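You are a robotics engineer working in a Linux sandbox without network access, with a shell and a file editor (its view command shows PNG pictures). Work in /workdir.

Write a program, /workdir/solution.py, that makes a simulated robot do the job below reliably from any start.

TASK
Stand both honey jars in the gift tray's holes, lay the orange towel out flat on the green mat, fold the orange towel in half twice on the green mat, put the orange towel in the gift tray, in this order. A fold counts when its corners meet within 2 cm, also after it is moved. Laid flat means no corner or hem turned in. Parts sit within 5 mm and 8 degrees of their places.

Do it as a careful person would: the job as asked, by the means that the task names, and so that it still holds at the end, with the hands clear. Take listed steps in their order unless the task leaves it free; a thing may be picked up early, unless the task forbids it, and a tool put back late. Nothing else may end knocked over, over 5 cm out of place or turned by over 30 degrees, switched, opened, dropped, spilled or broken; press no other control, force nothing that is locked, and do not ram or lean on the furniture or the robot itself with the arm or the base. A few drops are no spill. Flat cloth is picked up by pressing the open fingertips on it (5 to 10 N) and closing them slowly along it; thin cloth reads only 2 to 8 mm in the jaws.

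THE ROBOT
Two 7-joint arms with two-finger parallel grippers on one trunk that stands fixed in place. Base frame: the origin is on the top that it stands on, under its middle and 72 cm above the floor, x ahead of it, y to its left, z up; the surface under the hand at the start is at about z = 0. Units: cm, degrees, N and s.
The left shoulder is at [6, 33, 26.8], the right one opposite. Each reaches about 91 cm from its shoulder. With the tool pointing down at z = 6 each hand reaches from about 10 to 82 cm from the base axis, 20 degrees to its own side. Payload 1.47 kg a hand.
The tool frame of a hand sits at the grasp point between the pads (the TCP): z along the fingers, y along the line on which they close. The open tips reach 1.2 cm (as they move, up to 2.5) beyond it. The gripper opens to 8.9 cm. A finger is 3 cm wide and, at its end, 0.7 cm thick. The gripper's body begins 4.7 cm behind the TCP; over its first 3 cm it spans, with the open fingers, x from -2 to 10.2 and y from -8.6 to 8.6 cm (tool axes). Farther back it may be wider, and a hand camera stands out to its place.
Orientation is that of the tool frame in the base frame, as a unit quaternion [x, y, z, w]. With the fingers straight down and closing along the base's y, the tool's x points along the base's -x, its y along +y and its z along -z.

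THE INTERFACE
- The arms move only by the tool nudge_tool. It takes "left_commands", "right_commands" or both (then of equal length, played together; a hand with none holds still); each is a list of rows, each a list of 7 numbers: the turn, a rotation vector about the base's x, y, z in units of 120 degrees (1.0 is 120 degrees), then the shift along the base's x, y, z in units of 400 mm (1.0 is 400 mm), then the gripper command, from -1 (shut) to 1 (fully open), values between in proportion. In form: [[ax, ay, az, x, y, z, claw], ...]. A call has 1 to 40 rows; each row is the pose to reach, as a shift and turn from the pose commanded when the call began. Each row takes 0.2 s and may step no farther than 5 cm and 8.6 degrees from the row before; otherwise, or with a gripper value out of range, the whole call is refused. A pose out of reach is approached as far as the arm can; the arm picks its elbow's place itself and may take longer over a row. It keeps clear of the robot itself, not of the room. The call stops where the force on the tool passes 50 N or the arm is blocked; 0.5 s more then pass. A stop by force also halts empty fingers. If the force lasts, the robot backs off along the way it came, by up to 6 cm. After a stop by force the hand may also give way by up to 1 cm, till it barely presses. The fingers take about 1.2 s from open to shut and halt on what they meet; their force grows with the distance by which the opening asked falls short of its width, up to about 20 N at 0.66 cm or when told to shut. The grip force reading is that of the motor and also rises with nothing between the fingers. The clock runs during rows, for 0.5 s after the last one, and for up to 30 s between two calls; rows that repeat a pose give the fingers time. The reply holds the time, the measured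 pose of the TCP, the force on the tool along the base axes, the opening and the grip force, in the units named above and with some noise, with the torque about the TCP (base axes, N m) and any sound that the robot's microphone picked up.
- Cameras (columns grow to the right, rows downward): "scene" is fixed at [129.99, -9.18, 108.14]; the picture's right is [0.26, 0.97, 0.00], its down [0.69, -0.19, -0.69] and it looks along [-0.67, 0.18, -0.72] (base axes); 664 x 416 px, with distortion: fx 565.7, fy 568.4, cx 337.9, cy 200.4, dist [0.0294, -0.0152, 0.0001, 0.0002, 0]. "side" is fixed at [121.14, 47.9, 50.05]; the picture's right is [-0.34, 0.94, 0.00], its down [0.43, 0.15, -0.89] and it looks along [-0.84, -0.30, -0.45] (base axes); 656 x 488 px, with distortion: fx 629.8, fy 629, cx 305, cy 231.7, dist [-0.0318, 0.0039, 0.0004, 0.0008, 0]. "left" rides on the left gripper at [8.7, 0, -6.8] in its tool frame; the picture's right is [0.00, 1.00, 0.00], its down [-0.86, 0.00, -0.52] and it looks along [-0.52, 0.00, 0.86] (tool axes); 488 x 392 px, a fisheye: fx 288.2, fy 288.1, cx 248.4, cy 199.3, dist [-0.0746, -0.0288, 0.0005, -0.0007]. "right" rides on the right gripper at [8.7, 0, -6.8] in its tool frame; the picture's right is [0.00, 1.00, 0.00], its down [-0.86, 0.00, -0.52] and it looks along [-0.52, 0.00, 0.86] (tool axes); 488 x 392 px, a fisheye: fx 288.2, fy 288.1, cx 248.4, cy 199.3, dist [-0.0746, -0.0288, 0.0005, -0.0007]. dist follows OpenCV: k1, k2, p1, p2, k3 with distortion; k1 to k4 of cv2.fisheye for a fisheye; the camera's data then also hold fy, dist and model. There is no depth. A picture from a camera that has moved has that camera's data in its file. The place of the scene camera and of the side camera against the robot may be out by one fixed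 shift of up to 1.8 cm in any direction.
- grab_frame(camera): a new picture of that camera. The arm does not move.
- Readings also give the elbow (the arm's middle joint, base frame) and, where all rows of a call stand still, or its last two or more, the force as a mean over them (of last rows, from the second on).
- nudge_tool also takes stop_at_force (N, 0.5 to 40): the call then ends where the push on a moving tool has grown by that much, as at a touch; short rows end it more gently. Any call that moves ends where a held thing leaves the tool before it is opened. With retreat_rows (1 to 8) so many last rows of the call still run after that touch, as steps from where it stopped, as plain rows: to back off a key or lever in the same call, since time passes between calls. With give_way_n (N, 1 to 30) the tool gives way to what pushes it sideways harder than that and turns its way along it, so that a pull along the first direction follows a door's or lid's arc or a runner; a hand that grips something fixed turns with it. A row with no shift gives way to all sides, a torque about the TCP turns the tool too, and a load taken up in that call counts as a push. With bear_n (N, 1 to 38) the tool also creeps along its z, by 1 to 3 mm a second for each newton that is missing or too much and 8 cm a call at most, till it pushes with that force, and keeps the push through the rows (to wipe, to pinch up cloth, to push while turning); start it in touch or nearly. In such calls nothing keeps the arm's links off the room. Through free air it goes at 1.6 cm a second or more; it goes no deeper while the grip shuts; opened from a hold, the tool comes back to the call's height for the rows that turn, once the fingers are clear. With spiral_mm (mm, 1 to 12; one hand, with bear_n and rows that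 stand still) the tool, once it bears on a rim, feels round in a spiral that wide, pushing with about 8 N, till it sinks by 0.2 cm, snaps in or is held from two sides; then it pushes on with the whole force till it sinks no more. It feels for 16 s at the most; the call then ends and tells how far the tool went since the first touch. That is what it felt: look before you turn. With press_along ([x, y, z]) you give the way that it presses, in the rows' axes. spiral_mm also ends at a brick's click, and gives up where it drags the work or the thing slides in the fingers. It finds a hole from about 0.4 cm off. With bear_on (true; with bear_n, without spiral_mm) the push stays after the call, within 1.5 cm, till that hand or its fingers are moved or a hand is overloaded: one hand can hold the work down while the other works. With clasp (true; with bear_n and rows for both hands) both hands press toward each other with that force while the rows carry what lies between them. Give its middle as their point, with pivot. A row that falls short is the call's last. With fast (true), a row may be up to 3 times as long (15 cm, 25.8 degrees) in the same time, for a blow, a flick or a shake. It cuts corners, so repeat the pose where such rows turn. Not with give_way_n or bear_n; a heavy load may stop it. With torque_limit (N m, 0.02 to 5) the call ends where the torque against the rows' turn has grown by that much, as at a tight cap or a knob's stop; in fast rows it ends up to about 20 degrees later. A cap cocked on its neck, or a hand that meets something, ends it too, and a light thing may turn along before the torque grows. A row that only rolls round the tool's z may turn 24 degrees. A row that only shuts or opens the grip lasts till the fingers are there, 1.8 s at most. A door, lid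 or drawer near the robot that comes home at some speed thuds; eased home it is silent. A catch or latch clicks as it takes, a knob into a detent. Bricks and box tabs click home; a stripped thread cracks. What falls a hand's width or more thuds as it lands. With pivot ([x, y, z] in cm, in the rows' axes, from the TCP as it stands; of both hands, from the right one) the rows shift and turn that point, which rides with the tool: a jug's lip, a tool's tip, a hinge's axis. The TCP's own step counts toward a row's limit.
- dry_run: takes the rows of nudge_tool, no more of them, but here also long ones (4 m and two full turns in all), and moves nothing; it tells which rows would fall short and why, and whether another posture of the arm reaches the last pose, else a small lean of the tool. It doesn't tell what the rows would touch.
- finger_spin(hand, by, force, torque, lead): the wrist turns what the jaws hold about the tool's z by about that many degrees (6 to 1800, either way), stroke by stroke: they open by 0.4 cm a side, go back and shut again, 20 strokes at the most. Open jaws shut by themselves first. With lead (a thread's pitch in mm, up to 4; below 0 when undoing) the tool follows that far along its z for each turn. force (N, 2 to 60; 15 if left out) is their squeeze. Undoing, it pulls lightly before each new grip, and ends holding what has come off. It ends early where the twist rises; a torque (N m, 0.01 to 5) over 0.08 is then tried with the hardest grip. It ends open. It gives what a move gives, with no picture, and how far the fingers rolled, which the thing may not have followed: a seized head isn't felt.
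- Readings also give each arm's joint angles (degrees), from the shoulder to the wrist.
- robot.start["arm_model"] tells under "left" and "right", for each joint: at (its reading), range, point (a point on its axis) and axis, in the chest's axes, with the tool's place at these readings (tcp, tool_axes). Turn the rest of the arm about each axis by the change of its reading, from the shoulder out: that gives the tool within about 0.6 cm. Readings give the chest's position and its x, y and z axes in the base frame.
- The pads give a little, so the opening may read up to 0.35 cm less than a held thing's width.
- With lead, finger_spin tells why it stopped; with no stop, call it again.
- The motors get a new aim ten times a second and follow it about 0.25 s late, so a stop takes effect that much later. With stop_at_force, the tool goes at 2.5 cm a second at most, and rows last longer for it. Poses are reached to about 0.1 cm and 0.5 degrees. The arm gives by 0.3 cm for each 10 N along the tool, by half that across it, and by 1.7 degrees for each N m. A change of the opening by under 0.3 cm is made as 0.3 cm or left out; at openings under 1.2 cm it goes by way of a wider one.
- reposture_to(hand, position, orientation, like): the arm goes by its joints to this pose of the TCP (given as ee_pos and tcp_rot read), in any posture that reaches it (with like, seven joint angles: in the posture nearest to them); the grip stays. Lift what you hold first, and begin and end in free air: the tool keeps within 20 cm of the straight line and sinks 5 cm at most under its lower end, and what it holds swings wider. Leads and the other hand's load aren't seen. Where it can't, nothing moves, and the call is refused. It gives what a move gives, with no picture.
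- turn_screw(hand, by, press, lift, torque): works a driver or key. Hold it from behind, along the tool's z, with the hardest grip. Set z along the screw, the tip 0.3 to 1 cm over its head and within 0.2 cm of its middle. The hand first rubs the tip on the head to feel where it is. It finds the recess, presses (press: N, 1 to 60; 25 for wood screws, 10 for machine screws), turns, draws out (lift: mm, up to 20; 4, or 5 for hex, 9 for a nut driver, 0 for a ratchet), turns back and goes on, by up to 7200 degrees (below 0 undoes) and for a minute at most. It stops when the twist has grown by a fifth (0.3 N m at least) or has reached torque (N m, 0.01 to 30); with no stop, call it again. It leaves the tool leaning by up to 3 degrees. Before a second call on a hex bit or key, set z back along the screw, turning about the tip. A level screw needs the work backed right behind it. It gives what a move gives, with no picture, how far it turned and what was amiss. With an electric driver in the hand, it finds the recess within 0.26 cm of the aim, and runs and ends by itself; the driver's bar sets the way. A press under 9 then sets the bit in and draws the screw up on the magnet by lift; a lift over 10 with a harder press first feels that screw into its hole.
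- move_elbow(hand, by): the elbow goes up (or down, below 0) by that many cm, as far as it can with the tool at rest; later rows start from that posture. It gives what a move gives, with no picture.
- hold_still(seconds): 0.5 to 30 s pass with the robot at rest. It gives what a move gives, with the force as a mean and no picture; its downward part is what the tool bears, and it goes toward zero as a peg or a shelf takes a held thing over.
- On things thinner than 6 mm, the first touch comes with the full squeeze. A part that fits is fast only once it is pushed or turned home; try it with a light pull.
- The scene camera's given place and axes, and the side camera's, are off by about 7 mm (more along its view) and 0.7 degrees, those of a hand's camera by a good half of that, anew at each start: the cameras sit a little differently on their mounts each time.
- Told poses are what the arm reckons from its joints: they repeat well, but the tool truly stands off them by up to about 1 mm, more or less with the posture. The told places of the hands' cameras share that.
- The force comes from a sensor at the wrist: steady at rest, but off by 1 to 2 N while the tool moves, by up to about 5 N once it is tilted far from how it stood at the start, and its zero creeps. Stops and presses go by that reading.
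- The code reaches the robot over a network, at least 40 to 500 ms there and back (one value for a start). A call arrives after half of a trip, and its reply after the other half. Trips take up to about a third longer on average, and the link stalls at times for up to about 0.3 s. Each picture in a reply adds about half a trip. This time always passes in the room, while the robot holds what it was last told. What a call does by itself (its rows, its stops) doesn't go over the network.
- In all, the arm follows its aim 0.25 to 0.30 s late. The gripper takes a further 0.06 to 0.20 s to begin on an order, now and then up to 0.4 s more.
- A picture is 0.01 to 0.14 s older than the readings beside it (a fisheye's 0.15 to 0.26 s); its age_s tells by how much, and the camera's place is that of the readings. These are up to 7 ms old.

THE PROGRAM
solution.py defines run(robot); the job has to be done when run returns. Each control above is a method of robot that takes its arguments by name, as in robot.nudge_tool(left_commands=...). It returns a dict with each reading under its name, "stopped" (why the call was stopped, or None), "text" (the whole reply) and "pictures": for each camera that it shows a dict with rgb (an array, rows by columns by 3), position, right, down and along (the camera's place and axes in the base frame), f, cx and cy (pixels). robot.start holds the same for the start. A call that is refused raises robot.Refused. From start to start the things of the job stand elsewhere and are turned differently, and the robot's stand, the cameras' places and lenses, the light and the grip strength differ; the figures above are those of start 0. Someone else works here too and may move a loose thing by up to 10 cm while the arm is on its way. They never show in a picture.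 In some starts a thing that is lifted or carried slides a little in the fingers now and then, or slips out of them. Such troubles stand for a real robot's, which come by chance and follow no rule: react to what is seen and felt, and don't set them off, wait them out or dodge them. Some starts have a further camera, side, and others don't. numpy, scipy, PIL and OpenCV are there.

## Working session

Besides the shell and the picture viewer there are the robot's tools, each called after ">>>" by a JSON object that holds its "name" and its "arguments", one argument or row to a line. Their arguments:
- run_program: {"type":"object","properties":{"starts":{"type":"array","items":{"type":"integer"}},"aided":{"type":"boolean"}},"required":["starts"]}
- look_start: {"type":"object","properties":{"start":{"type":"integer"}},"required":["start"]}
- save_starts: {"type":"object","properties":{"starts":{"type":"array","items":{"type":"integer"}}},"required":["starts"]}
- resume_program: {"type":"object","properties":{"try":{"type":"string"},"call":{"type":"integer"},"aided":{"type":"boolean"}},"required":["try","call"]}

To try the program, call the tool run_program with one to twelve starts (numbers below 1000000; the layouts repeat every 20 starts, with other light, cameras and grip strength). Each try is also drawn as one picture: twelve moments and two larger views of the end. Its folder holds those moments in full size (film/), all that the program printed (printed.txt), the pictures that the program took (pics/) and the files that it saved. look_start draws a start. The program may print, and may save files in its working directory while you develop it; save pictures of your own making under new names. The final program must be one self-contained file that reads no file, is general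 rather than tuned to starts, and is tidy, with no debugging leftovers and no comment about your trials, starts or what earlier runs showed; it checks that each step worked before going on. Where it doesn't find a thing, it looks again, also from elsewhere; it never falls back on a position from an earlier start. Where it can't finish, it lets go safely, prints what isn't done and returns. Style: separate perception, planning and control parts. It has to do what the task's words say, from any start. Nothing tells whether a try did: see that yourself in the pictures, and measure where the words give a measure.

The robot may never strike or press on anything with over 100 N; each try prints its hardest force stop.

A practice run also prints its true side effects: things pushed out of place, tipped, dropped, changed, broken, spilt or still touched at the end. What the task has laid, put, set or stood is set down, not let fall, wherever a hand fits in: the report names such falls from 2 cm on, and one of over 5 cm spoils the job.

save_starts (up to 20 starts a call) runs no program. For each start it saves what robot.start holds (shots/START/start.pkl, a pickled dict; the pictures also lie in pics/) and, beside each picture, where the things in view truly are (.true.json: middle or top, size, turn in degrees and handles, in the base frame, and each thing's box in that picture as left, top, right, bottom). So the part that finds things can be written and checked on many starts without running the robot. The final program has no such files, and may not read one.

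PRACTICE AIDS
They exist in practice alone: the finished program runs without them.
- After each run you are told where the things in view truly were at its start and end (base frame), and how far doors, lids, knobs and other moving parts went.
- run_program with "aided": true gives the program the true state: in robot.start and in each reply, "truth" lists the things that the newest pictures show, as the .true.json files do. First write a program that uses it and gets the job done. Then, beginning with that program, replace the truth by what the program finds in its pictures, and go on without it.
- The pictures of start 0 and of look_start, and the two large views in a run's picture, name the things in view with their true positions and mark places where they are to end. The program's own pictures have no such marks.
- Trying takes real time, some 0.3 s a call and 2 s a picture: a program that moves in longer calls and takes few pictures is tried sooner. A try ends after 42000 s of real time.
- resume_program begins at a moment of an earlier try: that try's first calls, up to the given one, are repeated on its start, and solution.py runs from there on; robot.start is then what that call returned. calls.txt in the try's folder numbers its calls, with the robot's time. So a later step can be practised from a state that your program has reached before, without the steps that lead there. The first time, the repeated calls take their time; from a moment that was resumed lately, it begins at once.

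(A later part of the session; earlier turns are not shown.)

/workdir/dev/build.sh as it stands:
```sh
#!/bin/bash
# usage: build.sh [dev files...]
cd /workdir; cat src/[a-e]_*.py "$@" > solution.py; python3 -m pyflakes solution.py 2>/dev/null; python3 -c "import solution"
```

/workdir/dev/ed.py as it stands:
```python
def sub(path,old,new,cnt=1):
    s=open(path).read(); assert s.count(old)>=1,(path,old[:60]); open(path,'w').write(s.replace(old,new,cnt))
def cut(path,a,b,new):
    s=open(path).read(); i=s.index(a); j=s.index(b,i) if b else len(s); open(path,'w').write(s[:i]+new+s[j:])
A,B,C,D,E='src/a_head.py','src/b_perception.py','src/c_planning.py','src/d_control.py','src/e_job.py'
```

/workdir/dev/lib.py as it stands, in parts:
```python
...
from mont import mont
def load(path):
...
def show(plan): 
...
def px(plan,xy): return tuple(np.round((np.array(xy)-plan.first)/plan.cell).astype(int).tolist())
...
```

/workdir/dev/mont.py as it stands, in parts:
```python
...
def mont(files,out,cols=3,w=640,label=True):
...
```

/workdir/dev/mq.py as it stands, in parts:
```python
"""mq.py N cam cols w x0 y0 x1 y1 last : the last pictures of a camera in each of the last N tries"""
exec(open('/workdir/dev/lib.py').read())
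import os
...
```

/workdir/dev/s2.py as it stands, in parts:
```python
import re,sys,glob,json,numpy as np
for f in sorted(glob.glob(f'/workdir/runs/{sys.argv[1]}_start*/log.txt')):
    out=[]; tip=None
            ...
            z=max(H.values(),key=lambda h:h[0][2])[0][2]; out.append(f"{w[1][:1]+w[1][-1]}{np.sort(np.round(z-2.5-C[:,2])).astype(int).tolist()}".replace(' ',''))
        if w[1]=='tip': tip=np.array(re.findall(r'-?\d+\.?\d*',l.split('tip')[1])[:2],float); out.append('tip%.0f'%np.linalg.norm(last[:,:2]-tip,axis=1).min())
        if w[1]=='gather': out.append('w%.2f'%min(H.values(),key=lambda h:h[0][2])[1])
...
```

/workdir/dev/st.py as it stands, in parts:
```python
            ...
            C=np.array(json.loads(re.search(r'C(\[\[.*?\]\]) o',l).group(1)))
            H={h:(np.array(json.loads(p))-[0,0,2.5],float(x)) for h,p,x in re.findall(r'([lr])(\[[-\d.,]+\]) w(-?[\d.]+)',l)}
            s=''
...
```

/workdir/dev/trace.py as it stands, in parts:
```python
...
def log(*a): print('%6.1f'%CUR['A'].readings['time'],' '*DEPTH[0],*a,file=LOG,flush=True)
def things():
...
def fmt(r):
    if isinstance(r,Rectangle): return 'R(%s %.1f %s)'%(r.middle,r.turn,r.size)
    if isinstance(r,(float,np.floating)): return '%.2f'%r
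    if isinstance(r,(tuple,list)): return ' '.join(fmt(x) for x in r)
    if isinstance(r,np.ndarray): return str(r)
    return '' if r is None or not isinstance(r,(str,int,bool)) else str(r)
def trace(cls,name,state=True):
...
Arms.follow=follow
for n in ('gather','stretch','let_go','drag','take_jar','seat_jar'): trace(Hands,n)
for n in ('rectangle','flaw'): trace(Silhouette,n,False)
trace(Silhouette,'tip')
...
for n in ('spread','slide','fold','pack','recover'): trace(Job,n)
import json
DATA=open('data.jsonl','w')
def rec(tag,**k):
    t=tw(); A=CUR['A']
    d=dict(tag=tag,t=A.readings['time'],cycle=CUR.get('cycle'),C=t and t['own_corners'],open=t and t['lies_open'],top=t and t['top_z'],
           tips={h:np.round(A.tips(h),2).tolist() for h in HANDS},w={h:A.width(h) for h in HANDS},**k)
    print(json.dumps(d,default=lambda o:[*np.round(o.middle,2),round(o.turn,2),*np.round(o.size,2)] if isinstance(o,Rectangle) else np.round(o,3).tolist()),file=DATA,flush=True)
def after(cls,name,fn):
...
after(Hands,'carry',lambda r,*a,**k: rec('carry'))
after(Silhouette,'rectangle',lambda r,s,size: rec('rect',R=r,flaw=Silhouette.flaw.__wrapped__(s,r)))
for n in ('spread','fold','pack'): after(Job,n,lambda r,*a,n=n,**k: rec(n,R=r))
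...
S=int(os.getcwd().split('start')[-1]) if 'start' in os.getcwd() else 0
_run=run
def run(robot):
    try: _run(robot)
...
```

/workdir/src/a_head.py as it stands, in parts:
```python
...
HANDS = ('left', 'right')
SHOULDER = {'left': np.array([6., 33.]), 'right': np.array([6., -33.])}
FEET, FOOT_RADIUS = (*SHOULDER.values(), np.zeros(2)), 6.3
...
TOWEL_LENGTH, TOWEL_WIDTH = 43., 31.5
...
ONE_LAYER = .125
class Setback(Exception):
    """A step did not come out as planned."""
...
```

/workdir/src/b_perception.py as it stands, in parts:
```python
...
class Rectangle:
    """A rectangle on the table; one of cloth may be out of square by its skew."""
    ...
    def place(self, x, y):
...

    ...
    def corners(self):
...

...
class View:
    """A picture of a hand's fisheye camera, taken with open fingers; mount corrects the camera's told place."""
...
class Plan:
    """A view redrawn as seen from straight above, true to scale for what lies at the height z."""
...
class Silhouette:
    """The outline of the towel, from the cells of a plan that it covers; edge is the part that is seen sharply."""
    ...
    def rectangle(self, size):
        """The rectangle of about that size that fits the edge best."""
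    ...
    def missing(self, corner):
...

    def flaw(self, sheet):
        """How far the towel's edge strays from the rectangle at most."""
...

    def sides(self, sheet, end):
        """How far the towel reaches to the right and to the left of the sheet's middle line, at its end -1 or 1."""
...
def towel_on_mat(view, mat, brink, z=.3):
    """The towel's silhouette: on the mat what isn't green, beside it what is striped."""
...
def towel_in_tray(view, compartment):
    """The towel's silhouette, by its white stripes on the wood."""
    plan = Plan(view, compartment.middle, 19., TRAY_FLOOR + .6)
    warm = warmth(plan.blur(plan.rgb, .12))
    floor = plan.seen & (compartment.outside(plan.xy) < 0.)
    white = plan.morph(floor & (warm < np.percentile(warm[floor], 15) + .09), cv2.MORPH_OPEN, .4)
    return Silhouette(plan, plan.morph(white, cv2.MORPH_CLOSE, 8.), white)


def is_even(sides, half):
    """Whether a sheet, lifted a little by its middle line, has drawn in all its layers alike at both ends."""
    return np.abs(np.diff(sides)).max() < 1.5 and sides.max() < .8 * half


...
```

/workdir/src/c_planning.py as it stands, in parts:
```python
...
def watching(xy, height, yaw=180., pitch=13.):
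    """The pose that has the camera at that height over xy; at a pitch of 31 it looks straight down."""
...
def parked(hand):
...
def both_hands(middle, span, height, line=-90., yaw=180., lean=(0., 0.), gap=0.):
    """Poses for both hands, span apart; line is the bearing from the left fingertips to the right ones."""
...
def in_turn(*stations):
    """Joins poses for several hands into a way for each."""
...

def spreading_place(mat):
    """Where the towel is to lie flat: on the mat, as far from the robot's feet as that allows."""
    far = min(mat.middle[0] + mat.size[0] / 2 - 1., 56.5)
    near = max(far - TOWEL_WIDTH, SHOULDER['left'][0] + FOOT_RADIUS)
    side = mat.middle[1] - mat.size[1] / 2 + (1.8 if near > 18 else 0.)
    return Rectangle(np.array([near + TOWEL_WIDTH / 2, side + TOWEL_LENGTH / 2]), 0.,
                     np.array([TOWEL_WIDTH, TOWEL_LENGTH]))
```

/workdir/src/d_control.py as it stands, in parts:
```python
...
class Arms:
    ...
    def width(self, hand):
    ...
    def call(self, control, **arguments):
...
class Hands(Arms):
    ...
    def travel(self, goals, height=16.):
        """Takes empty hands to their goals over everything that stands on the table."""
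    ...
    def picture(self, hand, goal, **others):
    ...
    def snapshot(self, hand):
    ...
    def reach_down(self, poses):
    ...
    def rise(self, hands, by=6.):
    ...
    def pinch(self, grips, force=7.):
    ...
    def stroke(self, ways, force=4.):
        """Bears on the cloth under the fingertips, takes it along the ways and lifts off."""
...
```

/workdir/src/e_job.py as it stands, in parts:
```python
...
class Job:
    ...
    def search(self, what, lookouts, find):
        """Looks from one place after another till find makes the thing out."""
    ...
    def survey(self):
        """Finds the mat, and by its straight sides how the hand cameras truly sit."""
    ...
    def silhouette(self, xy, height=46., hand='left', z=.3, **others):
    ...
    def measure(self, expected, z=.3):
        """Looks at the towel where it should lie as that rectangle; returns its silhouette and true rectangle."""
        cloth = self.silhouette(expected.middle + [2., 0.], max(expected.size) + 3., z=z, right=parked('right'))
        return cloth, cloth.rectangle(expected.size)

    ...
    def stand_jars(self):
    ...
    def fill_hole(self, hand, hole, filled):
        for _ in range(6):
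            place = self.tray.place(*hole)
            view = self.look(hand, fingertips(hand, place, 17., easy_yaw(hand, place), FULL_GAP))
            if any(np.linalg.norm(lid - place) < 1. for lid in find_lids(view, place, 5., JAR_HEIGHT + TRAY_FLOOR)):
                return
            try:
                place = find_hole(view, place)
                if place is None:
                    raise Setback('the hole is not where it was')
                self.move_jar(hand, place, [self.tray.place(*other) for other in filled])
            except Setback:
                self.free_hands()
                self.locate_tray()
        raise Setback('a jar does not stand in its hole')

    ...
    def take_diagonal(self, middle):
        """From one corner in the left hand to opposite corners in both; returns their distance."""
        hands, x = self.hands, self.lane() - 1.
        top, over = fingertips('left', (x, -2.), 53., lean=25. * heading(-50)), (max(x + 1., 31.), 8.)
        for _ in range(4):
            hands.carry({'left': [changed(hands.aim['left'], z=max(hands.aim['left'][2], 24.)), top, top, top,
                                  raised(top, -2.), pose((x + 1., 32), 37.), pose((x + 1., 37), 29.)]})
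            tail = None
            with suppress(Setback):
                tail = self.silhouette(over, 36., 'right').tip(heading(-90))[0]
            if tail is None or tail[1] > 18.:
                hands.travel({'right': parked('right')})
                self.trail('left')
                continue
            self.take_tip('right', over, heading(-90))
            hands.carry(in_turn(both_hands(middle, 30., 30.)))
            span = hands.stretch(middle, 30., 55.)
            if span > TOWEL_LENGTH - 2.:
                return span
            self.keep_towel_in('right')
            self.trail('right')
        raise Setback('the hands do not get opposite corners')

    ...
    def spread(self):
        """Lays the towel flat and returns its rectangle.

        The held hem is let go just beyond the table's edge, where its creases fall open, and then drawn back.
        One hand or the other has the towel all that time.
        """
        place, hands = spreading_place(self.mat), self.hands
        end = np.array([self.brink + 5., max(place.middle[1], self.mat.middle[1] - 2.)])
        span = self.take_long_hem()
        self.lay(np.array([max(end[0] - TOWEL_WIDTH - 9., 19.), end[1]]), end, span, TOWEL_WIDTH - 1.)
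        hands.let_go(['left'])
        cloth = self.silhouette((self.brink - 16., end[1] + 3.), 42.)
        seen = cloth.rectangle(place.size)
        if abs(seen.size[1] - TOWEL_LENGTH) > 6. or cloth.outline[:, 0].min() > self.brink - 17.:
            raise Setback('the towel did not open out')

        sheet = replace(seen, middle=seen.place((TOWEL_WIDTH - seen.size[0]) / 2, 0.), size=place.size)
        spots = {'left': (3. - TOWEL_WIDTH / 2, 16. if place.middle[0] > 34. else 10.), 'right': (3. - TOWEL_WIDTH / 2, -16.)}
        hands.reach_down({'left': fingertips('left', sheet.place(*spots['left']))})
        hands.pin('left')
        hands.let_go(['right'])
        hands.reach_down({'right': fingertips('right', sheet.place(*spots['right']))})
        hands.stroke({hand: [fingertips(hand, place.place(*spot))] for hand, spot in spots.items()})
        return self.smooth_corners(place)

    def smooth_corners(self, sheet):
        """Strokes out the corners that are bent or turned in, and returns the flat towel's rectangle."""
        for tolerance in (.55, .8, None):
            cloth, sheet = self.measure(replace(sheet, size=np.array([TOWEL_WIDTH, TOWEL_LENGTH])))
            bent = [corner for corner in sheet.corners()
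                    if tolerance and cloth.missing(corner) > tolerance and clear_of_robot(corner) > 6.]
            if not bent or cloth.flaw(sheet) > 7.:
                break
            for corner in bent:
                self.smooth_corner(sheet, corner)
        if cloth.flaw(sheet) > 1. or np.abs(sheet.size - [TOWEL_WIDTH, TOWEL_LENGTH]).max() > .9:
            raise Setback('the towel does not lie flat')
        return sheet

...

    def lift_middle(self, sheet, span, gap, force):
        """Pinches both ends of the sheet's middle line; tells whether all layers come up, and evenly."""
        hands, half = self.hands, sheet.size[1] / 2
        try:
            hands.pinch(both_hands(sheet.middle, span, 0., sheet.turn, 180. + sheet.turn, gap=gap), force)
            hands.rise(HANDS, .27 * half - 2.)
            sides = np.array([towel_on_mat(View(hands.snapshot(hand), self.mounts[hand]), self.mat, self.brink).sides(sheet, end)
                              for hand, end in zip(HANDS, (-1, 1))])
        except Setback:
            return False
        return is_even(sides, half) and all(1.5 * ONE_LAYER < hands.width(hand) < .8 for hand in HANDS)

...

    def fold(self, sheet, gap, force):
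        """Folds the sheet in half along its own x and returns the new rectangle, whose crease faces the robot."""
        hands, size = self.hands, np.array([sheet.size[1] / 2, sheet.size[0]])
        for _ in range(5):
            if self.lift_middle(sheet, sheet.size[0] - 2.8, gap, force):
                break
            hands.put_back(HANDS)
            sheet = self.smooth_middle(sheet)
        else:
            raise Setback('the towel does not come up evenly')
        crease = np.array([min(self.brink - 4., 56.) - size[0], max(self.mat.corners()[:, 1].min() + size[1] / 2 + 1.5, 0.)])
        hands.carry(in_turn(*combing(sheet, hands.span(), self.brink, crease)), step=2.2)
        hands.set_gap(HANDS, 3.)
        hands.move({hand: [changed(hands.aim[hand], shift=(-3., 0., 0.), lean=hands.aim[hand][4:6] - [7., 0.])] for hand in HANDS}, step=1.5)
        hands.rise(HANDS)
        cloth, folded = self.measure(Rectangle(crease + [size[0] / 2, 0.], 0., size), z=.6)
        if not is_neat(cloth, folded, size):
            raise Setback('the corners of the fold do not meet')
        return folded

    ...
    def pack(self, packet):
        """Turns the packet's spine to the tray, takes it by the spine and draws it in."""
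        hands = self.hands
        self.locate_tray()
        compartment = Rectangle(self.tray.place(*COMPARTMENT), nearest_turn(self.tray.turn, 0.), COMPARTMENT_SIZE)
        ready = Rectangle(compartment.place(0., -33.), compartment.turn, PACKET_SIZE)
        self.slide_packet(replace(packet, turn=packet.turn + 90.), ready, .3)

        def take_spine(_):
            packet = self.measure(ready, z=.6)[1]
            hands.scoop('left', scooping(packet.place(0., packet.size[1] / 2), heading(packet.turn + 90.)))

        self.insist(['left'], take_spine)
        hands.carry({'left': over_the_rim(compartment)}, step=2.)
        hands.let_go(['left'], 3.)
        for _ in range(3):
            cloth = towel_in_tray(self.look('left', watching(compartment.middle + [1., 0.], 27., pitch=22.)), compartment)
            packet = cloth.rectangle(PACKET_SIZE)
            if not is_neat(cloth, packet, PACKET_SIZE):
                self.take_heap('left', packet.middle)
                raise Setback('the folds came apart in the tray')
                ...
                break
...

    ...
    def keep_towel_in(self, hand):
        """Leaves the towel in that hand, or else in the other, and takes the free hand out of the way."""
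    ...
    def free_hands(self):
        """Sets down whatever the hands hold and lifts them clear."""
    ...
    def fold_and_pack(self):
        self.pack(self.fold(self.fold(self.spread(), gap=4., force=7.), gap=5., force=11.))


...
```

View /workdir/dev/m.png

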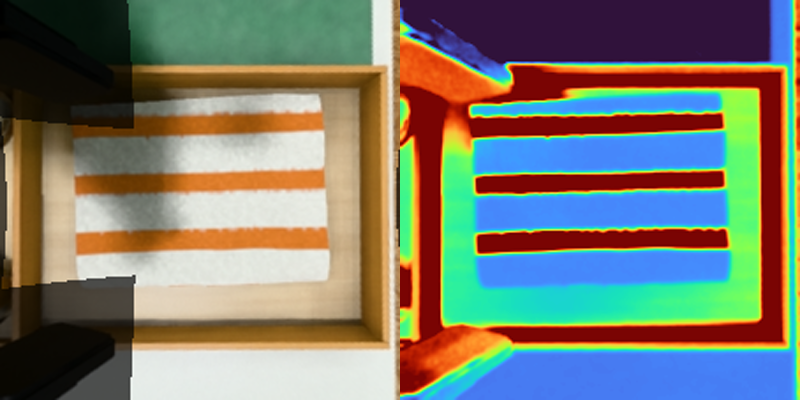

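```bash
cd /workdir && cat > /tmp/e.py <<'EOF'
exec(open('dev/ed.py').read())
sub(B,"15) + .09)","15) + .06)")
sub(E,"self.silhouette(expected.middle + [2., 0.], max(expected.size) + 3., z=z","self.silhouette(expected.middle, min(max(expected.size) + 6., 46.), z=z")
sub(E,"watching(compartment.middle + [1., 0.], 27., pitch=22.)","watching(compartment.middle, 29.)")
T='dev/trace.py'
cut(T,"for n in ('gather','stretch'","import json\nDATA",'''for n in ('gather','stretch','let_go','stroke','scoop','take_jar','seat_jar'): trace(Hands,n)
for n in ('rectangle','flaw','sides'): trace(Silhouette,n,False)
trace(Silhouette,'tip')
for n in ('survey','locate_tray','locate_heap','loose_jars','fill_hole','move_jar','take_long_hem','trail','smooth_corner','smooth_middle'): trace(Job,n,False)
for n in ('spread','lift_middle','fold','pack','keep_towel_in','free_hands'): trace(Job,n)
''')
sub(T,"'R(%s %.1f %s)'%(r.middle,r.turn,r.size)","'R(%s %.1f %s %.1f)'%(r.middle,r.turn,r.size,r.skew)")
sub(T,"*np.round(o.size,2)]","*np.round(o.size,2),round(o.skew,2)]")
sub(T,"(str,int,bool)","(str,int,bool,np.bool_)")
sub(T,"flaw=Silhouette.flaw.__wrapped__(s,r))","flaw=Silhouette.flaw.__wrapped__(s,r),size=size,miss=[s.missing(c) for c in r.corners()],pic=CUR.get('pic'))")
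sub(T,"_run=run\n",'''after(Silhouette,'sides',lambda r,s,sheet,end: rec('sides',sides=r,R=sheet,end=end,pic=CUR.get('pic')))
after(Job,'lift_middle',lambda r,*a: rec('lift',ok=bool(r)))
import pickle
KEEP='/workdir/keep/'+os.path.basename(os.getcwd())
_jinit=Job.__init__
def jinit(s,r): CUR['J']=s; os.makedirs(KEEP,exist_ok=True); _jinit(s,r)
Job.__init__=jinit
def keep(r,H,hand):
    J=CUR.get('J')
    if not J or J.mat is None: return
    CUR['pic']=n='%s/%06.1f'%(KEEP,H.readings['time']); cv2.imwrite(n+'.jpg',r['rgb'][:,:,::-1],[1,97,cv2.IMWRITE_JPEG_SAMPLING_FACTOR,cv2.IMWRITE_JPEG_SAMPLING_FACTOR_444])
    pickle.dump(dict(cam={k:v for k,v in r.items() if k!='rgb'},hand=hand,mounts=J.mounts,mat=vars(J.mat),tray=J.tray and vars(J.tray),brink=J.brink,aim=H.aim,call=CUR['n'],truth=things()),open(n+'.pkl','wb'))
after(Hands,'snapshot',keep)
after(Arms,'call',lambda *a,**k: CUR.update(n=CUR['n']+1))
_run=run
''')
open('dev/lib.py','a').write('''
import pickle
def kept(n):
    n=n[:-4] if n[-4:] in('.jpg','.pkl') else n
    d=pickle.load(open(n+'.pkl','rb')); d['cam']['rgb']=cv2.imread(n+'.jpg')[:,:,::-1].copy()
    d['view']=View(d['cam'],d['mounts'][d['hand']]); d['mat']=Rectangle(**d['mat']); d['tray']=d['tray'] and Rectangle(**d['tray'])
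    d['C']=next((np.array(t['own_corners']) for t in d['truth'] if 'towel' in t['name']),None); return d
def kept_at(run,s,t): return kept(max(f for f in glob.glob(f'/workdir/keep/{run}_start{s}/*.jpg') if float(os.path.basename(f)[:-4])<=t+.6))
''')
EOF
python3 /tmp/e.py; cat > dev/pv.py <<'EOF'
"""pv.py RUN cols w reach start:time[:x:y | :corner] ... : plan views (x right, y down) of the picture taken last before that time; reach 0 = raw"""
exec(open('/workdir/dev/lib.py').read())
ims=[]; reach=float(sys.argv[4])
for a in sys.argv[5:]:
    s,t,*xy=a.split(':'); run=sys.argv[1]
    if '_' in s: run,s=s.split('_')
    d=kept_at(run,s,float(t)); v=d['view']; C=d['C']
    if reach:
        c=np.array(xy,float) if len(xy)==2 else C[int(xy[0]),:2] if xy else v.origin[:2]
        p=Plan(v,c,reach,.3,reach/200); im=show(p)
        for i,q in enumerate([] if C is None else C): cv2.circle(im,px(p,q[:2]),3,(255,0,0),-1)
    else: im=v.picture['rgb'][:,:,::-1].copy()
    cv2.putText(im,f'{s}:{t}',(4,20),0,.7,(0,0,255),2); ims.append(im)
mont(ims,'/workdir/dev/m.png',int(sys.argv[2]),int(sys.argv[3]))
EOF
cat > dev/s.py <<'EOF'
"""compact digest of the logs of a run: s.py 031 [start...]"""
import re,sys,glob,json,numpy as np
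fs=sorted(glob.glob(f'/workdir/runs/{sys.argv[1]}_start*/log.txt'),key=lambda f:int(f.split('start')[-1].split('/')[0]))
for f in fs:
    s=f.split('start')[-1].split('/')[0]
    if sys.argv[2:] and s not in sys.argv[2:]: continue
    out=[]; R=[json.loads(l) for l in open(f.replace('log.txt','data.jsonl'))]; rects=iter([r for r in R if r['tag']=='rect'])
    for l in open(f):
        w=l.split()
        if len(w)<2: continue
        m=re.search(r'C(\[\[.*?\]\]) o([\d.]+) top([-\d.]+)',l); C=np.array(json.loads(m.group(1))) if m else None
        H={h:(np.array(json.loads(p)),float(x)) for h,p,x in re.findall(r'([lr])(\[[-\d.,]+\]) w(-?[\d.]+)',l)}
        k=w[1]; at='@'+w[0].split('.')[0]
        if k=='note': out.append(' '.join(w[2:]).replace('|','\n   '))
        if k=='tip' and C is not None:
            tip=np.array(re.findall(r'-?\d+\.?\d*',l.split('tip')[1])[:2],float); t='t%.0f'%np.linalg.norm(C[:,:2]-tip,axis=1).min()
            if not out or not re.fullmatch(r't\d+',out[-1]): out.append(t)
        if k in('gather','scoop'): out.append(('w' if k=='gather' else 'scoop')+'/'.join('%d'%(100*h[1]+.5) for h in H.values() if h[0][2]<7.5 and h[1]<3))
        if k=='stretch': out.append('S%.0f'%float(w[2]))
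        if k=='sides': out.append('<'+','.join(re.findall(r'-?\d+\.?\d*',l.split('sides')[1]))+'>')
        if k=='lift_middle' and w[2]!='True': out.append('UNEVEN'+at)
        if k=='rectangle':
            r=next(rects); t=''
            if r['C']:
                c=np.array(r['C']); d=lambda i,j:np.linalg.norm(c[i]-c[j]); a=np.prod(r['size'])
                t=' o%.2f'%r['open'] if a>1000 else ' F1=%.1f,%.1f'%(d(1,2),d(0,3)) if a>500 else ' F2=%.1f'%max(d(i,j) for i in range(4) for j in range(4))
            out.append('[%.1fx%.1f f%.1f%s%s]'%(*r['R'][3:5],r['flaw'],t,at))
        if k=='!!': out.append('!!'+w[2]+':'+' '.join(l.split(w[2],1)[1].split(' l[')[0].split(';')[0].split()[-4:])+at)
        if k=='stop:' and 'left the tool' not in l: out.append('stop('+' '.join(l.split(' l[')[0].split(';')[0].split()[-3:])+')'+at)
        if k in('trail','smooth_corner','keep_towel_in'): out.append({'trail':'tr','smooth_corner':'iron','keep_towel_in':'keep'}[k])
        if k in('spread','pack'): out.append(k.upper())
        if k=='END': out.append('END'+at+('' if C is None else ' %.1f z%.0f'%(max(np.linalg.norm(a-b) for a in C for b in C),C[:,2].min())))
        if 'Error' in l or 'Setback:' in l: out.append(l.strip()[:150])
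    print(s+':',*out)
EOF
cat > dev/x4.py <<'EOF'
def _run(robot):
    J=Job(robot); H=J.hands; J.survey(); J.stand_jars()
    for c in range(6):
        CUR['cycle']=c
        if c: log('note |')
        try: J.fold_and_pack(); break
        except Setback:
            if H.readings['time']>LIMIT: break
            with suppress(Setback): J.keep_towel_in('left')
    J.free_hands(); H.travel({h:parked(h) for h in HANDS})
LIMIT=450
EOF
dev/build.sh dev/trace.py dev/x4.py
```

```text
(no output)
```

>>> {"name": "run_program", "arguments": {
  "starts": [47,42,49,51,48],
  "aided": true
}}

```text
start 47: the program ran to its end; ended at 755 s after 321 calls; force stops 0; side effects: none; picture: runs/068_start47/film.png
truly, at the start (base frame, cm): little honey jar middle [20.7, 20.6, 3.8], turned 114.0 degrees; little honey jar middle [23.7, 31.7, 3.8], turned 69.0 degrees; orange towel middle [29.5, -17.0, 2.1], its own corners [[18.7, -26.2, 0.6], [20.3, -17.8, 0.1], [41.4, -11.7, 0.7], [25.2, -21.2, 5.6]], 20% lying open; green mat top [20.0, 15.5, 0.0], turned 90.0 degrees; gift tray top [27.5, 53.0, 0.5], turned 90.0 degrees; gift tray middle [24.0, 53.0, 1.8], turned 90.0 degrees
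truly, at the end (base frame, cm): little honey jar middle [9.9, 59.9, 4.3], turned -125.0 degrees; little honey jar middle [9.8, 46.0, 4.3], turned 137.0 degrees; orange towel middle [30.4, 8.3, 0.1], its own corners [[47.7, -10.5, -1.8], [17.5, -14.9, 0.7], [12.8, 27.7, 0.4], [43.7, 31.4, 0.4]], 96% lying open; green mat top [20.0, 15.5, 0.0], turned 90.0 degrees; gift tray top [27.5, 53.0, 0.5], turned 90.0 degrees; gift tray middle [24.0, 53.0, 1.8], turned 90.0 degrees

start 42: the program crashed; ended at 216 s after 117 calls; force stops 0; side effects: none; picture: runs/068_start42/film.png
truly, at the start (base frame, cm): little honey jar middle [45.1, 14.2, 3.8], turned 58.0 degrees; little honey jar middle [41.0, 26.5, 3.8], turned 93.0 degrees; orange towel middle [49.5, -27.0, 2.1], its own corners [[38.7, -36.2, 0.6], [40.2, -27.8, 0.1], [61.4, -21.7, 0.7], [45.2, -31.2, 5.6]], 20% lying open; green mat top [40.0, 5.5, 0.0], turned 90.0 degrees; gift tray top [47.5, 43.0, 0.5], turned 90.0 degrees; gift tray middle [44.0, 43.0, 1.8], turned 90.0 degrees
truly, at the end (base frame, cm): little honey jar middle [29.9, 50.0, 4.3], turned 120.0 degrees; little honey jar middle [47.2, 26.8, 2.6], turned 107.0 degrees; orange towel middle [49.5, -27.0, 2.1], its own corners [[38.7, -36.2, 0.6], [40.2, -27.8, 0.1], [61.4, -21.7, 0.7], [45.2, -31.2, 5.6]], 20% lying open; green mat top [40.0, 5.5, 0.0], turned 90.0 degrees; gift tray top [47.5, 43.0, 0.5], turned 90.0 degrees; gift tray middle [44.0, 43.0, 1.8], turned 90.0 degrees
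Traceback (most recent call last):
  File "solution.py", line 1300, in run
    try: _run(robot)
         ~~~~^^^^^^^
  File "solution.py", line 1304, in _run
    J=Job(robot); H=J.hands; J.survey(); J.stand_jars()
                                         ~~~~~~~~~~~~^^
  File "solution.py", line 884, in stand_jars
    self.fill_hole(hand, hole, holes[:count])
    ~~~~~~~~~~~~~~^^^^^^^^^^^^^^^^^^^^^^^^^^^
  File "solution.py", line 1240, in g
    try: r=f(*a,**k)
           ~^^^^^^^^
  File "solution.py", line 900, in fill_hole
    raise Setback('a jar does not stand in its hole')
<run_path>.Setback: a jar does not stand in its hole

start 49: the program ran to its end; ended at 579 s after 232 calls; force stops 0; side effects: none; picture: runs/068_start49/film.png
truly, at the start (base frame, cm): little honey jar middle [31.9, 21.9, 3.8], turned 71.0 degrees; little honey jar middle [35.3, 31.7, 3.8], turned 54.0 degrees; orange towel middle [39.5, -17.0, 2.1], its own corners [[28.7, -26.2, 0.6], [30.3, -17.8, 0.1], [51.4, -11.7, 0.7], [35.3, -21.1, 5.6]], 20% lying open; green mat top [30.0, 15.5, 0.0], turned 90.0 degrees; gift tray top [37.4, 53.0, 0.5], turned 90.0 degrees; gift tray middle [34.0, 53.0, 1.8], turned 90.0 degrees
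truly, at the end (base frame, cm): little honey jar middle [19.9, 45.9, 4.3], turned 122.0 degrees; little honey jar middle [20.0, 59.9, 4.3], turned 90.0 degrees; orange towel middle [39.2, 9.6, 0.1], its own corners [[54.4, 31.1, 1.0], [23.4, 30.8, 0.1], [23.9, -12.4, 0.1], [55.4, -11.2, 0.1]], 99% lying open; green mat top [30.0, 15.5, 0.0], turned 90.0 degrees; gift tray top [37.5, 53.0, 0.5], turned 90.0 degrees; gift tray middle [34.0, 53.0, 1.8], turned 90.0 degrees

start 51: the program ran to its end; ended at 644 s after 285 calls; force stops 1, the hardest at 56 N; side effects: none; picture: runs/068_start51/film.png
truly, at the start (base frame, cm): little honey jar middle [34.2, 24.0, 3.8], turned 64.0 degrees; little honey jar middle [38.9, 32.5, 3.8], turned 115.0 degrees; orange towel middle [44.5, -17.0, 2.1], its own corners [[33.7, -26.2, 0.6], [35.3, -17.8, 0.1], [56.4, -11.7, 0.7], [40.2, -21.2, 5.6]], 20% lying open; green mat top [35.0, 15.5, 0.0], turned 90.0 degrees; gift tray top [42.5, 53.0, 0.5], turned 90.0 degrees; gift tray middle [39.0, 53.0, 1.8], turned 90.0 degrees
truly, at the end (base frame, cm): little honey jar middle [24.8, 45.9, 4.3], turned 116.0 degrees; little honey jar middle [24.9, 59.8, 4.3], turned 145.0 degrees; orange towel middle [37.5, 5.9, 0.7], its own corners [[54.3, -9.4, 0.3], [38.9, -13.7, 1.0], [27.5, 6.3, 0.1], [40.0, 30.7, 0.2]], 61% lying open; green mat top [35.0, 15.5, 0.0], turned 90.0 degrees; gift tray top [42.5, 53.0, 0.5], turned 90.0 degrees; gift tray middle [39.0, 53.0, 1.8], turned 90.0 degrees

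start 48: the program ran to its end; ended at 557 s after 223 calls; force stops 2, the hardest at 62 N; side effects: none; picture: runs/068_start48/film.png
truly, at the start (base frame, cm): little honey jar middle [33.8, 18.6, 3.8], turned 128.0 degrees; little honey jar middle [35.5, 29.6, 3.8], turned 92.0 degrees; orange towel middle [44.5, -22.0, 2.1], its own corners [[33.7, -31.2, 0.6], [35.3, -22.8, 0.1], [56.4, -16.7, 0.7], [40.3, -26.1, 5.6]], 20% lying open; green mat top [35.0, 10.5, 0.0], turned 90.0 degrees; gift tray top [42.4, 48.0, 0.5], turned 90.0 degrees; gift tray middle [39.0, 48.0, 1.8], turned 90.0 degrees
truly, at the end (base frame, cm): little honey jar middle [24.8, 41.1, 4.3], turned 177.0 degrees; little honey jar middle [24.9, 55.1, 4.3], turned -170.0 degrees; orange towel middle [38.7, -2.1, 1.1], its own corners [[37.2, -1.1, 2.3], [36.9, -10.2, 1.9], [40.3, -22.7, 0.1], [52.9, -7.4, 0.1]], 37% lying open; green mat top [35.0, 10.5, 0.0], turned 90.0 degrees; gift tray top [42.5, 48.0, 0.5], turned 90.0 degrees; gift tray middle [39.0, 48.0, 1.8], turned 90.0 degrees
```

```bash
cd /workdir; python3 dev/s.py 068
```

```text
42: !!move_jar:thing left the tool@64 !!move_jar:not where it was@125 !!move_jar:not where it was@142 !!move_jar:not where it was@159 !!move_jar:not where it was@176 !!move_jar:not where it was@193 !!move_jar:not where it was@211 !!fill_hole:stand in its hole@215 <run_path>.Setback: a jar does not stand in its hole
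47: !!take_jar:not in the fingers@62 w92 t0 w16 tr t0 w20 S49 t0 w16/24 S36 [20.1x39.0 f1.4 o0.79@281] [31.5x39.3 f1.7 o0.92@303] iron iron [31.5x39.6 f1.4 o0.92@332] iron iron [31.5x39.6 f1.4 o0.92@362] !!spread:does not lie flat@362 keep 
    t2 w24 t1 w32 S43 t2 !!gather:the fingers are empty@461 t1 w24/24 S35 [31.5x41.8 f1.2 o0.73@506] [31.5x41.5 f0.5 o0.98@528] iron iron [31.5x43.0 f0.9 o0.98@559] iron iron iron [31.5x43.0 f0.4 o0.97@601] SPREAD w24/28 <18.2,17.6> UNEVEN@620 [31.5x43.0 f0.5 o0.96@650] w28/24 <16.1,17.6> <6.1,18.1> UNEVEN@670 [31.5x43.0 f0.2 o0.98@700] w24/28 <15.8,17.8> UNEVEN@719 [29.4x40.7 f0.3 o0.96@750] !!smooth_middle:is out of shape@750 END@754 53.2 z-2
48: w55 t7 w27 tr t1 w23 S42 t0 w23/31 S37 !!spread:where it should be@246 keep 
    t1 w27 tr t3 w31 S44 t0 w23/31 S36 [31.5x41.1 f1.5 o0.83@381] [31.4x43.0 f0.9 o0.99@405] iron iron [30.7x43.2 f0.5 o1.00@436] SPREAD w27/27 <18.3,18.8> <18.7,18.6> UNEVEN@456 [30.8x43.2 f0.5 o0.99@486] w27/23 <18.1,18.5> <18.7,18.3> UNEVEN@509 stop(from after the)@534 stop(from after the)@537 [19.8x24.1 f1.9 o0.37@552] !!smooth_middle:is out of shape@552 END@556 21.9 z0
49: w68 t0 w20 tr t0 w16 S47 t0 w20/23 S38 [20.7x42.8 f0.6 o0.83@248] [31.4x43.5 f0.4 o1.00@271] iron [31.2x43.4 f0.4 o0.99@290] iron [31.2x43.4 f0.3 o0.99@308] SPREAD w29/29 <18.3,17.8> <19.,19.2> UNEVEN@333 [31.2x43.3 f0.3 o0.98@364] w29/29 <18.4,17.9> <19.2,19.> UNEVEN@389 [31.2x43.2 f0.3 o0.98@419] w29/29 <18.6,17.9> <19.3,19.1> UNEVEN@440 [31.2x43.2 f0.2 o0.98@471] w29/29 <18.6,17.9> <19.1,19.1> UNEVEN@492 [31.2x43.2 f0.2 o0.99@522] w29/23 <18.5,17.9> <19.2,19.3> UNEVEN@544 [31.2x43.2 f0.2 o0.99@574] !!fold:not come up evenly@574 END@579 53.1 z0
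51: !!take_jar:something beside the jar@56 w128 t0 w23 tr t0 !!gather:the fingers are empty@190 t0 w23 S47 t0 w23/23 S37 [31.5x42.1 f0.5 o0.80@266] [30.8x42.6 f0.8 o0.99@289] SPREAD w23/23 <17.6,17.9> <17.4,17.8> UNEVEN@305 [30.8x42.2 f0.5 o0.99@334] w27/27 <17.5,17.8> <17.7,17.7> UNEVEN@354 stop(from after the)@380 [19.3x20.9 f3.6 o0.29@393] !!smooth_middle:is out of shape@393 keep 
    t10 w21 t0 w27 tr t0 w27 S49 t0 w27/21 S35 [31.5x41.3 f1.1 o0.78@551] [30.8x42.5 f0.5 o0.99@574] iron [30.8x42.7 f0.4 o1.00@592] SPREAD w27/27 <17.8,17.7> <17.5,18.> UNEVEN@611 [21.6x42.5 f3.0 o0.61@640] !!smooth_middle:is out of shape@640 END@643 44.4 z0
```

```bash
cd /workdir && F='s/ d\[.*//'; grep -B3 -A4 "stop:" runs/068_start51/log.txt | tail -9 | sed -E "$F" | cut -c1-330; echo; grep -B2 -A3 "stop:" runs/068_start48/log.txt | tail -9 | sed -E "$F" | cut -c1-330; echo; grep -A6 "take_long_hem" runs/068_start48/log.txt | head -4| sed -E "$F" | cut -c1-250; echo; head -14 runs/068_start42/log.txt | sed -E 's/ C\[.*//' | cut -c1-300; python3 dev/pv.py 068 4 330 0 47:281 47:303 47:601 47:620 47:670 48:246 49:333 49:332 51:393 48:552 51:640 42:125
```

```text
 360.1   let_go  l[27.3,11.2,9.8] w3.97 r[55.4,12.8,9.8] w3.99 C[[25.3,29.0,0.9],[56.0,30.5,0.4],[57.8,-5.1,0.1],[26.8,-6.6,0.3]] o0.84 top0.9
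 369.7    stroke  l[52.9,30.9,8.3] w0.00 r[54.2,-5.7,8.1] w0.00 C[[25.0,29.4,0.9],[55.3,35.2,0.4],[57.9,-7.4,0.1],[26.8,-6.7,0.3]] o0.91 top2.0
 378.1    stroke  l[28.1,29.6,8.3] w0.00 r[29.6,-6.4,8.4] w0.00 C[[25.5,30.4,5.8],[54.2,33.0,0.4],[56.5,-8.6,0.1],[26.3,-8.9,2.6]] o0.89 top6.8
 380.1       stop: stopped in row 7 (right hand): the force on the tool passed its limit at 56 N (the readings are from after the l[30.7,25.2,21.1] w8.84 r[36.0,-14.7,19.2] w8.17 goal [ 34.3  12.   37.4 180.   13.   -0.    8.9] [ 31.  -51.1  28.  180.    0.    0.    8.9] [ 32 -46 -12 157 -11  68  95] [ 47 -22 -16 145  -6  56 105
 393.2    rectangle R([32.6 26.8] -6.6 [19.3 20.9] 3.7)
 393.2    flaw 3.64
 393.2   !! smooth_middle the towel is out of shape l[34.2,12.0,37.4] w8.84 r[30.9,-51.2,28.0] w8.84 C[[39.9,40.7,0.1],[42.6,26.9,0.1],[24.0,38.4,1.2],[42.6,32.3,0.3]] o0.29 top4.8
 395.6   let_go  l[34.2,12.1,43.5] w5.96 r[31.0,-51.0,34.0] w5.96 C[[39.9,40.7,0.1],[42.6,26.9,0.1],[24.0,38.4,1.2],[42.6,32.3,0.3]] o0.29 top4.8

 516.5   let_go  l[27.6,9.8,9.8] w4.02 r[55.5,10.4,9.9] w4.06 C[[57.3,27.9,0.1],[26.7,28.2,0.1],[26.3,-8.6,0.1],[57.8,-7.9,0.1]] o0.85 top2.6
 526.3    stroke  l[53.6,28.9,8.3] w0.00 r[54.0,-8.7,8.3] w0.00 C[[56.4,34.7,0.1],[26.0,29.8,0.1],[27.2,-8.5,0.1],[58.4,-8.0,0.1]] o0.93 top2.7
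 534.0        stop: stopped in row 10 (left hand): the force on the tool passed its limit at 55 N (the readings are from after the l[29.5,26.9,2.8] w0.00 r[29.8,-4.7,3.9] w0.00 goal [ 28.9  28.7   2.8 270.    0.    0.    0. ] [29.2 -8.8  2.8 90.   0.   0.   0. ] [ 33 -19 -28 176 -16  19 111] [ 78   2 -27 155  10  18 128]
 535.4    stroke  l[29.5,26.9,8.8] w0.00 r[29.8,-4.8,9.9] w0.00 C[[56.2,33.2,0.1],[26.2,29.5,1.5],[27.0,-9.1,5.9],[56.9,-8.5,0.1]] o0.87 top7.7
 537.1       stop: stopped in row 6 (right hand): the force on the tool passed its limit at 62 N (the readings are from after the l[30.9,24.2,19.0] w7.18 r[33.5,-9.3,17.9] w6.08 goal [ 34.5  10.1  37.4 180.   13.   -0.    8.9] [ 31.  -51.1  28.  180.    0.    0.    8.9] [ 36 -46 -18 160 -12  62 107] [ 72 -26 -32 148 -12  48 125]
 552.2    rectangle R([40.1 -0.2] 34.0 [19.8 24.1] -8.6)
 552.2    flaw 1.94
 552.2   !! smooth_middle the towel is out of shape l[34.5,10.0,37.4] w8.89 r[31.0,-51.2,28.0] w8.89 C[[37.2,-1.1,2.3],[36.9,-10.2,1.9],[40.3,-22.7,0.1],[52.9,-7.4,0.1]] o0.37 top4.9

 232.7   take_long_hem 36.60
 242.4   let_go  l[64.8,26.7,9.3] w3.98 r[64.7,-9.8,3.2] w0.31 C[[85.5,-30.5,-25.6],[67.6,-40.8,-36.5],[64.5,-27.3,-15.2],[65.0,-10.5,0.0]] o0.43 top1.7
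 246.0  !! spread the towel is not where it should be l[36.8,11.6,33.4] w8.89 r[64.7,-9.8,3.2] w0.31 C[[68.2,-19.4,-37.2],[63.6,-14.0,-47.7],[58.0,-5.7,-24.9],[65.0,-10.5,0.1]] o0.13 top1.8
 248.6   let_go  l[36.8,11.5,39.5] w6.01 r[64.7,-9.8,3.2] w0.31 C[[65.1,-15.9,-37.7],[63.6,-10.3,-48.2],[61.9,-2.9,-24.4],[65.0,-10.5,0.1]] o0.13 top1.8

  38.3  survey 
  38.3  brink 24.973302845580747
  44.3  locate_tray 
  52.7    loose_jars [41.  26.6] [45.1 14.4]
  62.9    take_jar  l[41.1,26.6,6.3] w5.16 r[31.0,-51.2,28.0] w8.88
  64.8       stop: stopped in row 6 (left hand): the held thing left the tool; the commanded pose is now the measured one l[39.9,33.6,13.3] w1.56 r[31.0,-51.2,28.0] w8.88 goal [ 29.8  50.   11.8 215.5  -0.   -0.    0. ] [-19 -18  18 151   8  46  -6]
  64.8   !! move_jar stopped in row 6 (left hand): the held thing left the tool; the commanded pose is now the measured one l[39.9,33.6,13.3] w1.56 r[31.0,-51.2,28.0] w8.88
  74.3    let_go  l[35.9,-0.4,9.0] w4.00 r[31.0,-51.2,28.0] w8.88
  76.7    let_go  l[35.9,-0.4,15.1] w7.00 r[31.0,-51.2,28.0] w8.88
  76.7   free_hands  l[35.9,-0.4,15.1] w7.00 r[31.0,-51.2,28.0] w8.88
  80.9   locate_tray 
  89.2    loose_jars [45.1 14.4]
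  99.9    take_jar  l[45.2,14.2,6.3] w5.16 r[31.0,-51.1,28.0] w8.88
 108.0    seat_jar  l[29.9,50.1,6.8] w5.16 r[31.0,-51.1,28.0] w8.88
```

View /workdir/dev/m.png

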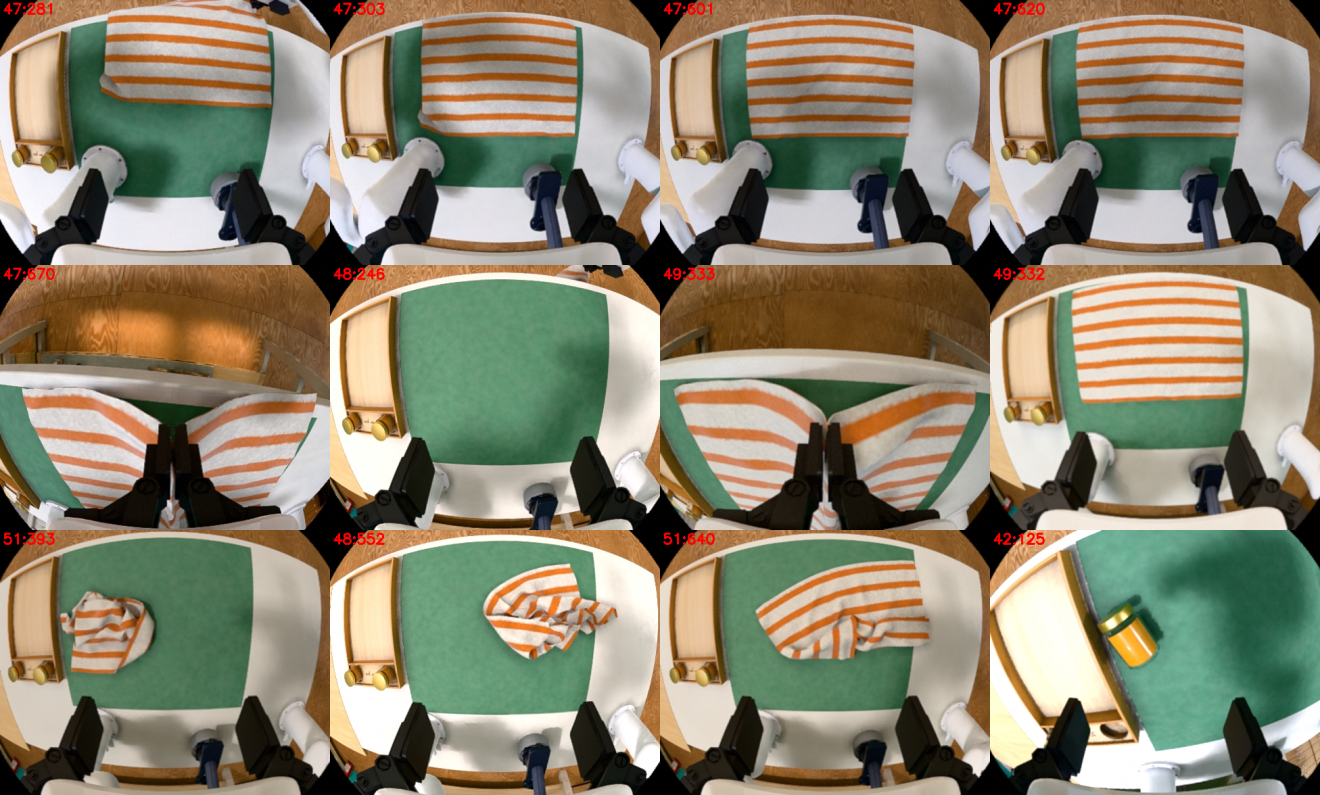

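```bash
cd /workdir
cat > /tmp/e.py <<'EOF'
exec(open('dev/ed.py').read())
cut(C,"def spreading_place",None,'''def spreading_place(mat):
    """Where the towel is to lie flat: far out on the mat, and a little askew if it has to pass the robot's foot."""
    size = np.array([TOWEL_WIDTH, TOWEL_LENGTH])
    far, right = min(mat.corners()[:, 0].max() - 1.5, 56.5), mat.corners()[:, 1].min() + 2.
    foot = SHOULDER['left'][0] + FOOT_RADIUS
    if far - TOWEL_WIDTH > foot:
        return Rectangle(size / 2 + [far - TOWEL_WIDTH, right], 0., size)
    return Rectangle(size / 2 + [foot - 1.3, right + 1.3], -5., size)
''')
sub(E,"self.brink + 5., max","self.brink + 3., max")
sub(E,"""        spots = {'left': (3. - TOWEL_WIDTH / 2, 16. if place.middle[0] > 34. else 10.), 'right': (3. - TOWEL_WIDTH / 2, -16.)}
""","""        spots = {'left': (-11., 8.), 'right': (-10.5, -16.)} if place.turn else {'left': (-12.5, 16.), 'right': (-12.5, -16.)}
""")
sub(E,"if not bent or cloth.flaw(sheet) > 7.:","if not bent or cloth.flaw(sheet) > 7. or sheet.size[1] < TOWEL_LENGTH - 2.5:")
cut(E,"    def lift_middle","    def fold(self",'''    def lift_middle(self, sheet, doubled):
        """Pinches both ends of the sheet's middle line; tells whether all layers come up, and evenly."""
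        hands, (gap, force) = self.hands, (5., 11.) if doubled else (4., 7.)
        try:
            hands.pinch(both_hands(sheet.middle, sheet.size[0] - 2.8, 0., sheet.turn, 180. + sheet.turn, gap=gap), force)
            hands.rise(HANDS, 3.)
            even = not doubled or is_even(
                [towel_on_mat(View(hands.snapshot(hand), self.mounts[hand]), self.mat, self.brink).sides(sheet, end)
                 for hand, end in zip(HANDS, (-1, 1))], sheet)
        except Setback:
            return False
        return even and all(1.5 * ONE_LAYER < hands.width(hand) < .8 for hand in HANDS)

    def smooth_middle(self, sheet):
        """Draws a ridge along the sheet's middle line flat again, and returns the sheet's new rectangle."""
        for x in (sheet.size[0] / 2 - 3., max(3. - sheet.size[0] / 2, 22. - sheet.middle[0])):
            start, end = (both_hands(sheet.place(x, 0.), span, 0., sheet.turn - 90., sheet.turn + 180., gap=1.5) for span in (20., 27.))
            self.hands.reach_down(start)
            self.hands.stroke(in_turn(end), 3.)
        cloth, smoothed = self.measure(sheet)
        if cloth.flaw(smoothed) > 1.4 or np.abs(smoothed.size - sheet.size).max() > 1.2:
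            raise Setback('the towel is out of shape')
        return smoothed

''')
sub(E,"def fold(self, sheet, gap, force):","def fold(self, sheet, doubled):")
sub(E,"self.lift_middle(sheet, sheet.size[0] - 2.8, gap, force)","self.lift_middle(sheet, doubled)")
sub(E,"self.spread(), gap=4., force=7.), gap=5., force=11.))","self.spread(), doubled=False), doubled=True))")
sub(B,"def is_even(sides, half):","def is_even(sides, sheet):")
sub(B,"sides.max() < .8 * half","np.max(sides) < sheet.size[1] / 2 - 1.3")
sub(E,'''        hands = self.hands
        holding = [hand''','''        hands = self.hands
        hands.call('hold_still', seconds=1.)
        holding = [hand''')
EOF
python3 /tmp/e.py; dev/build.sh dev/trace.py dev/x4.py
```

```text
(no output)
```

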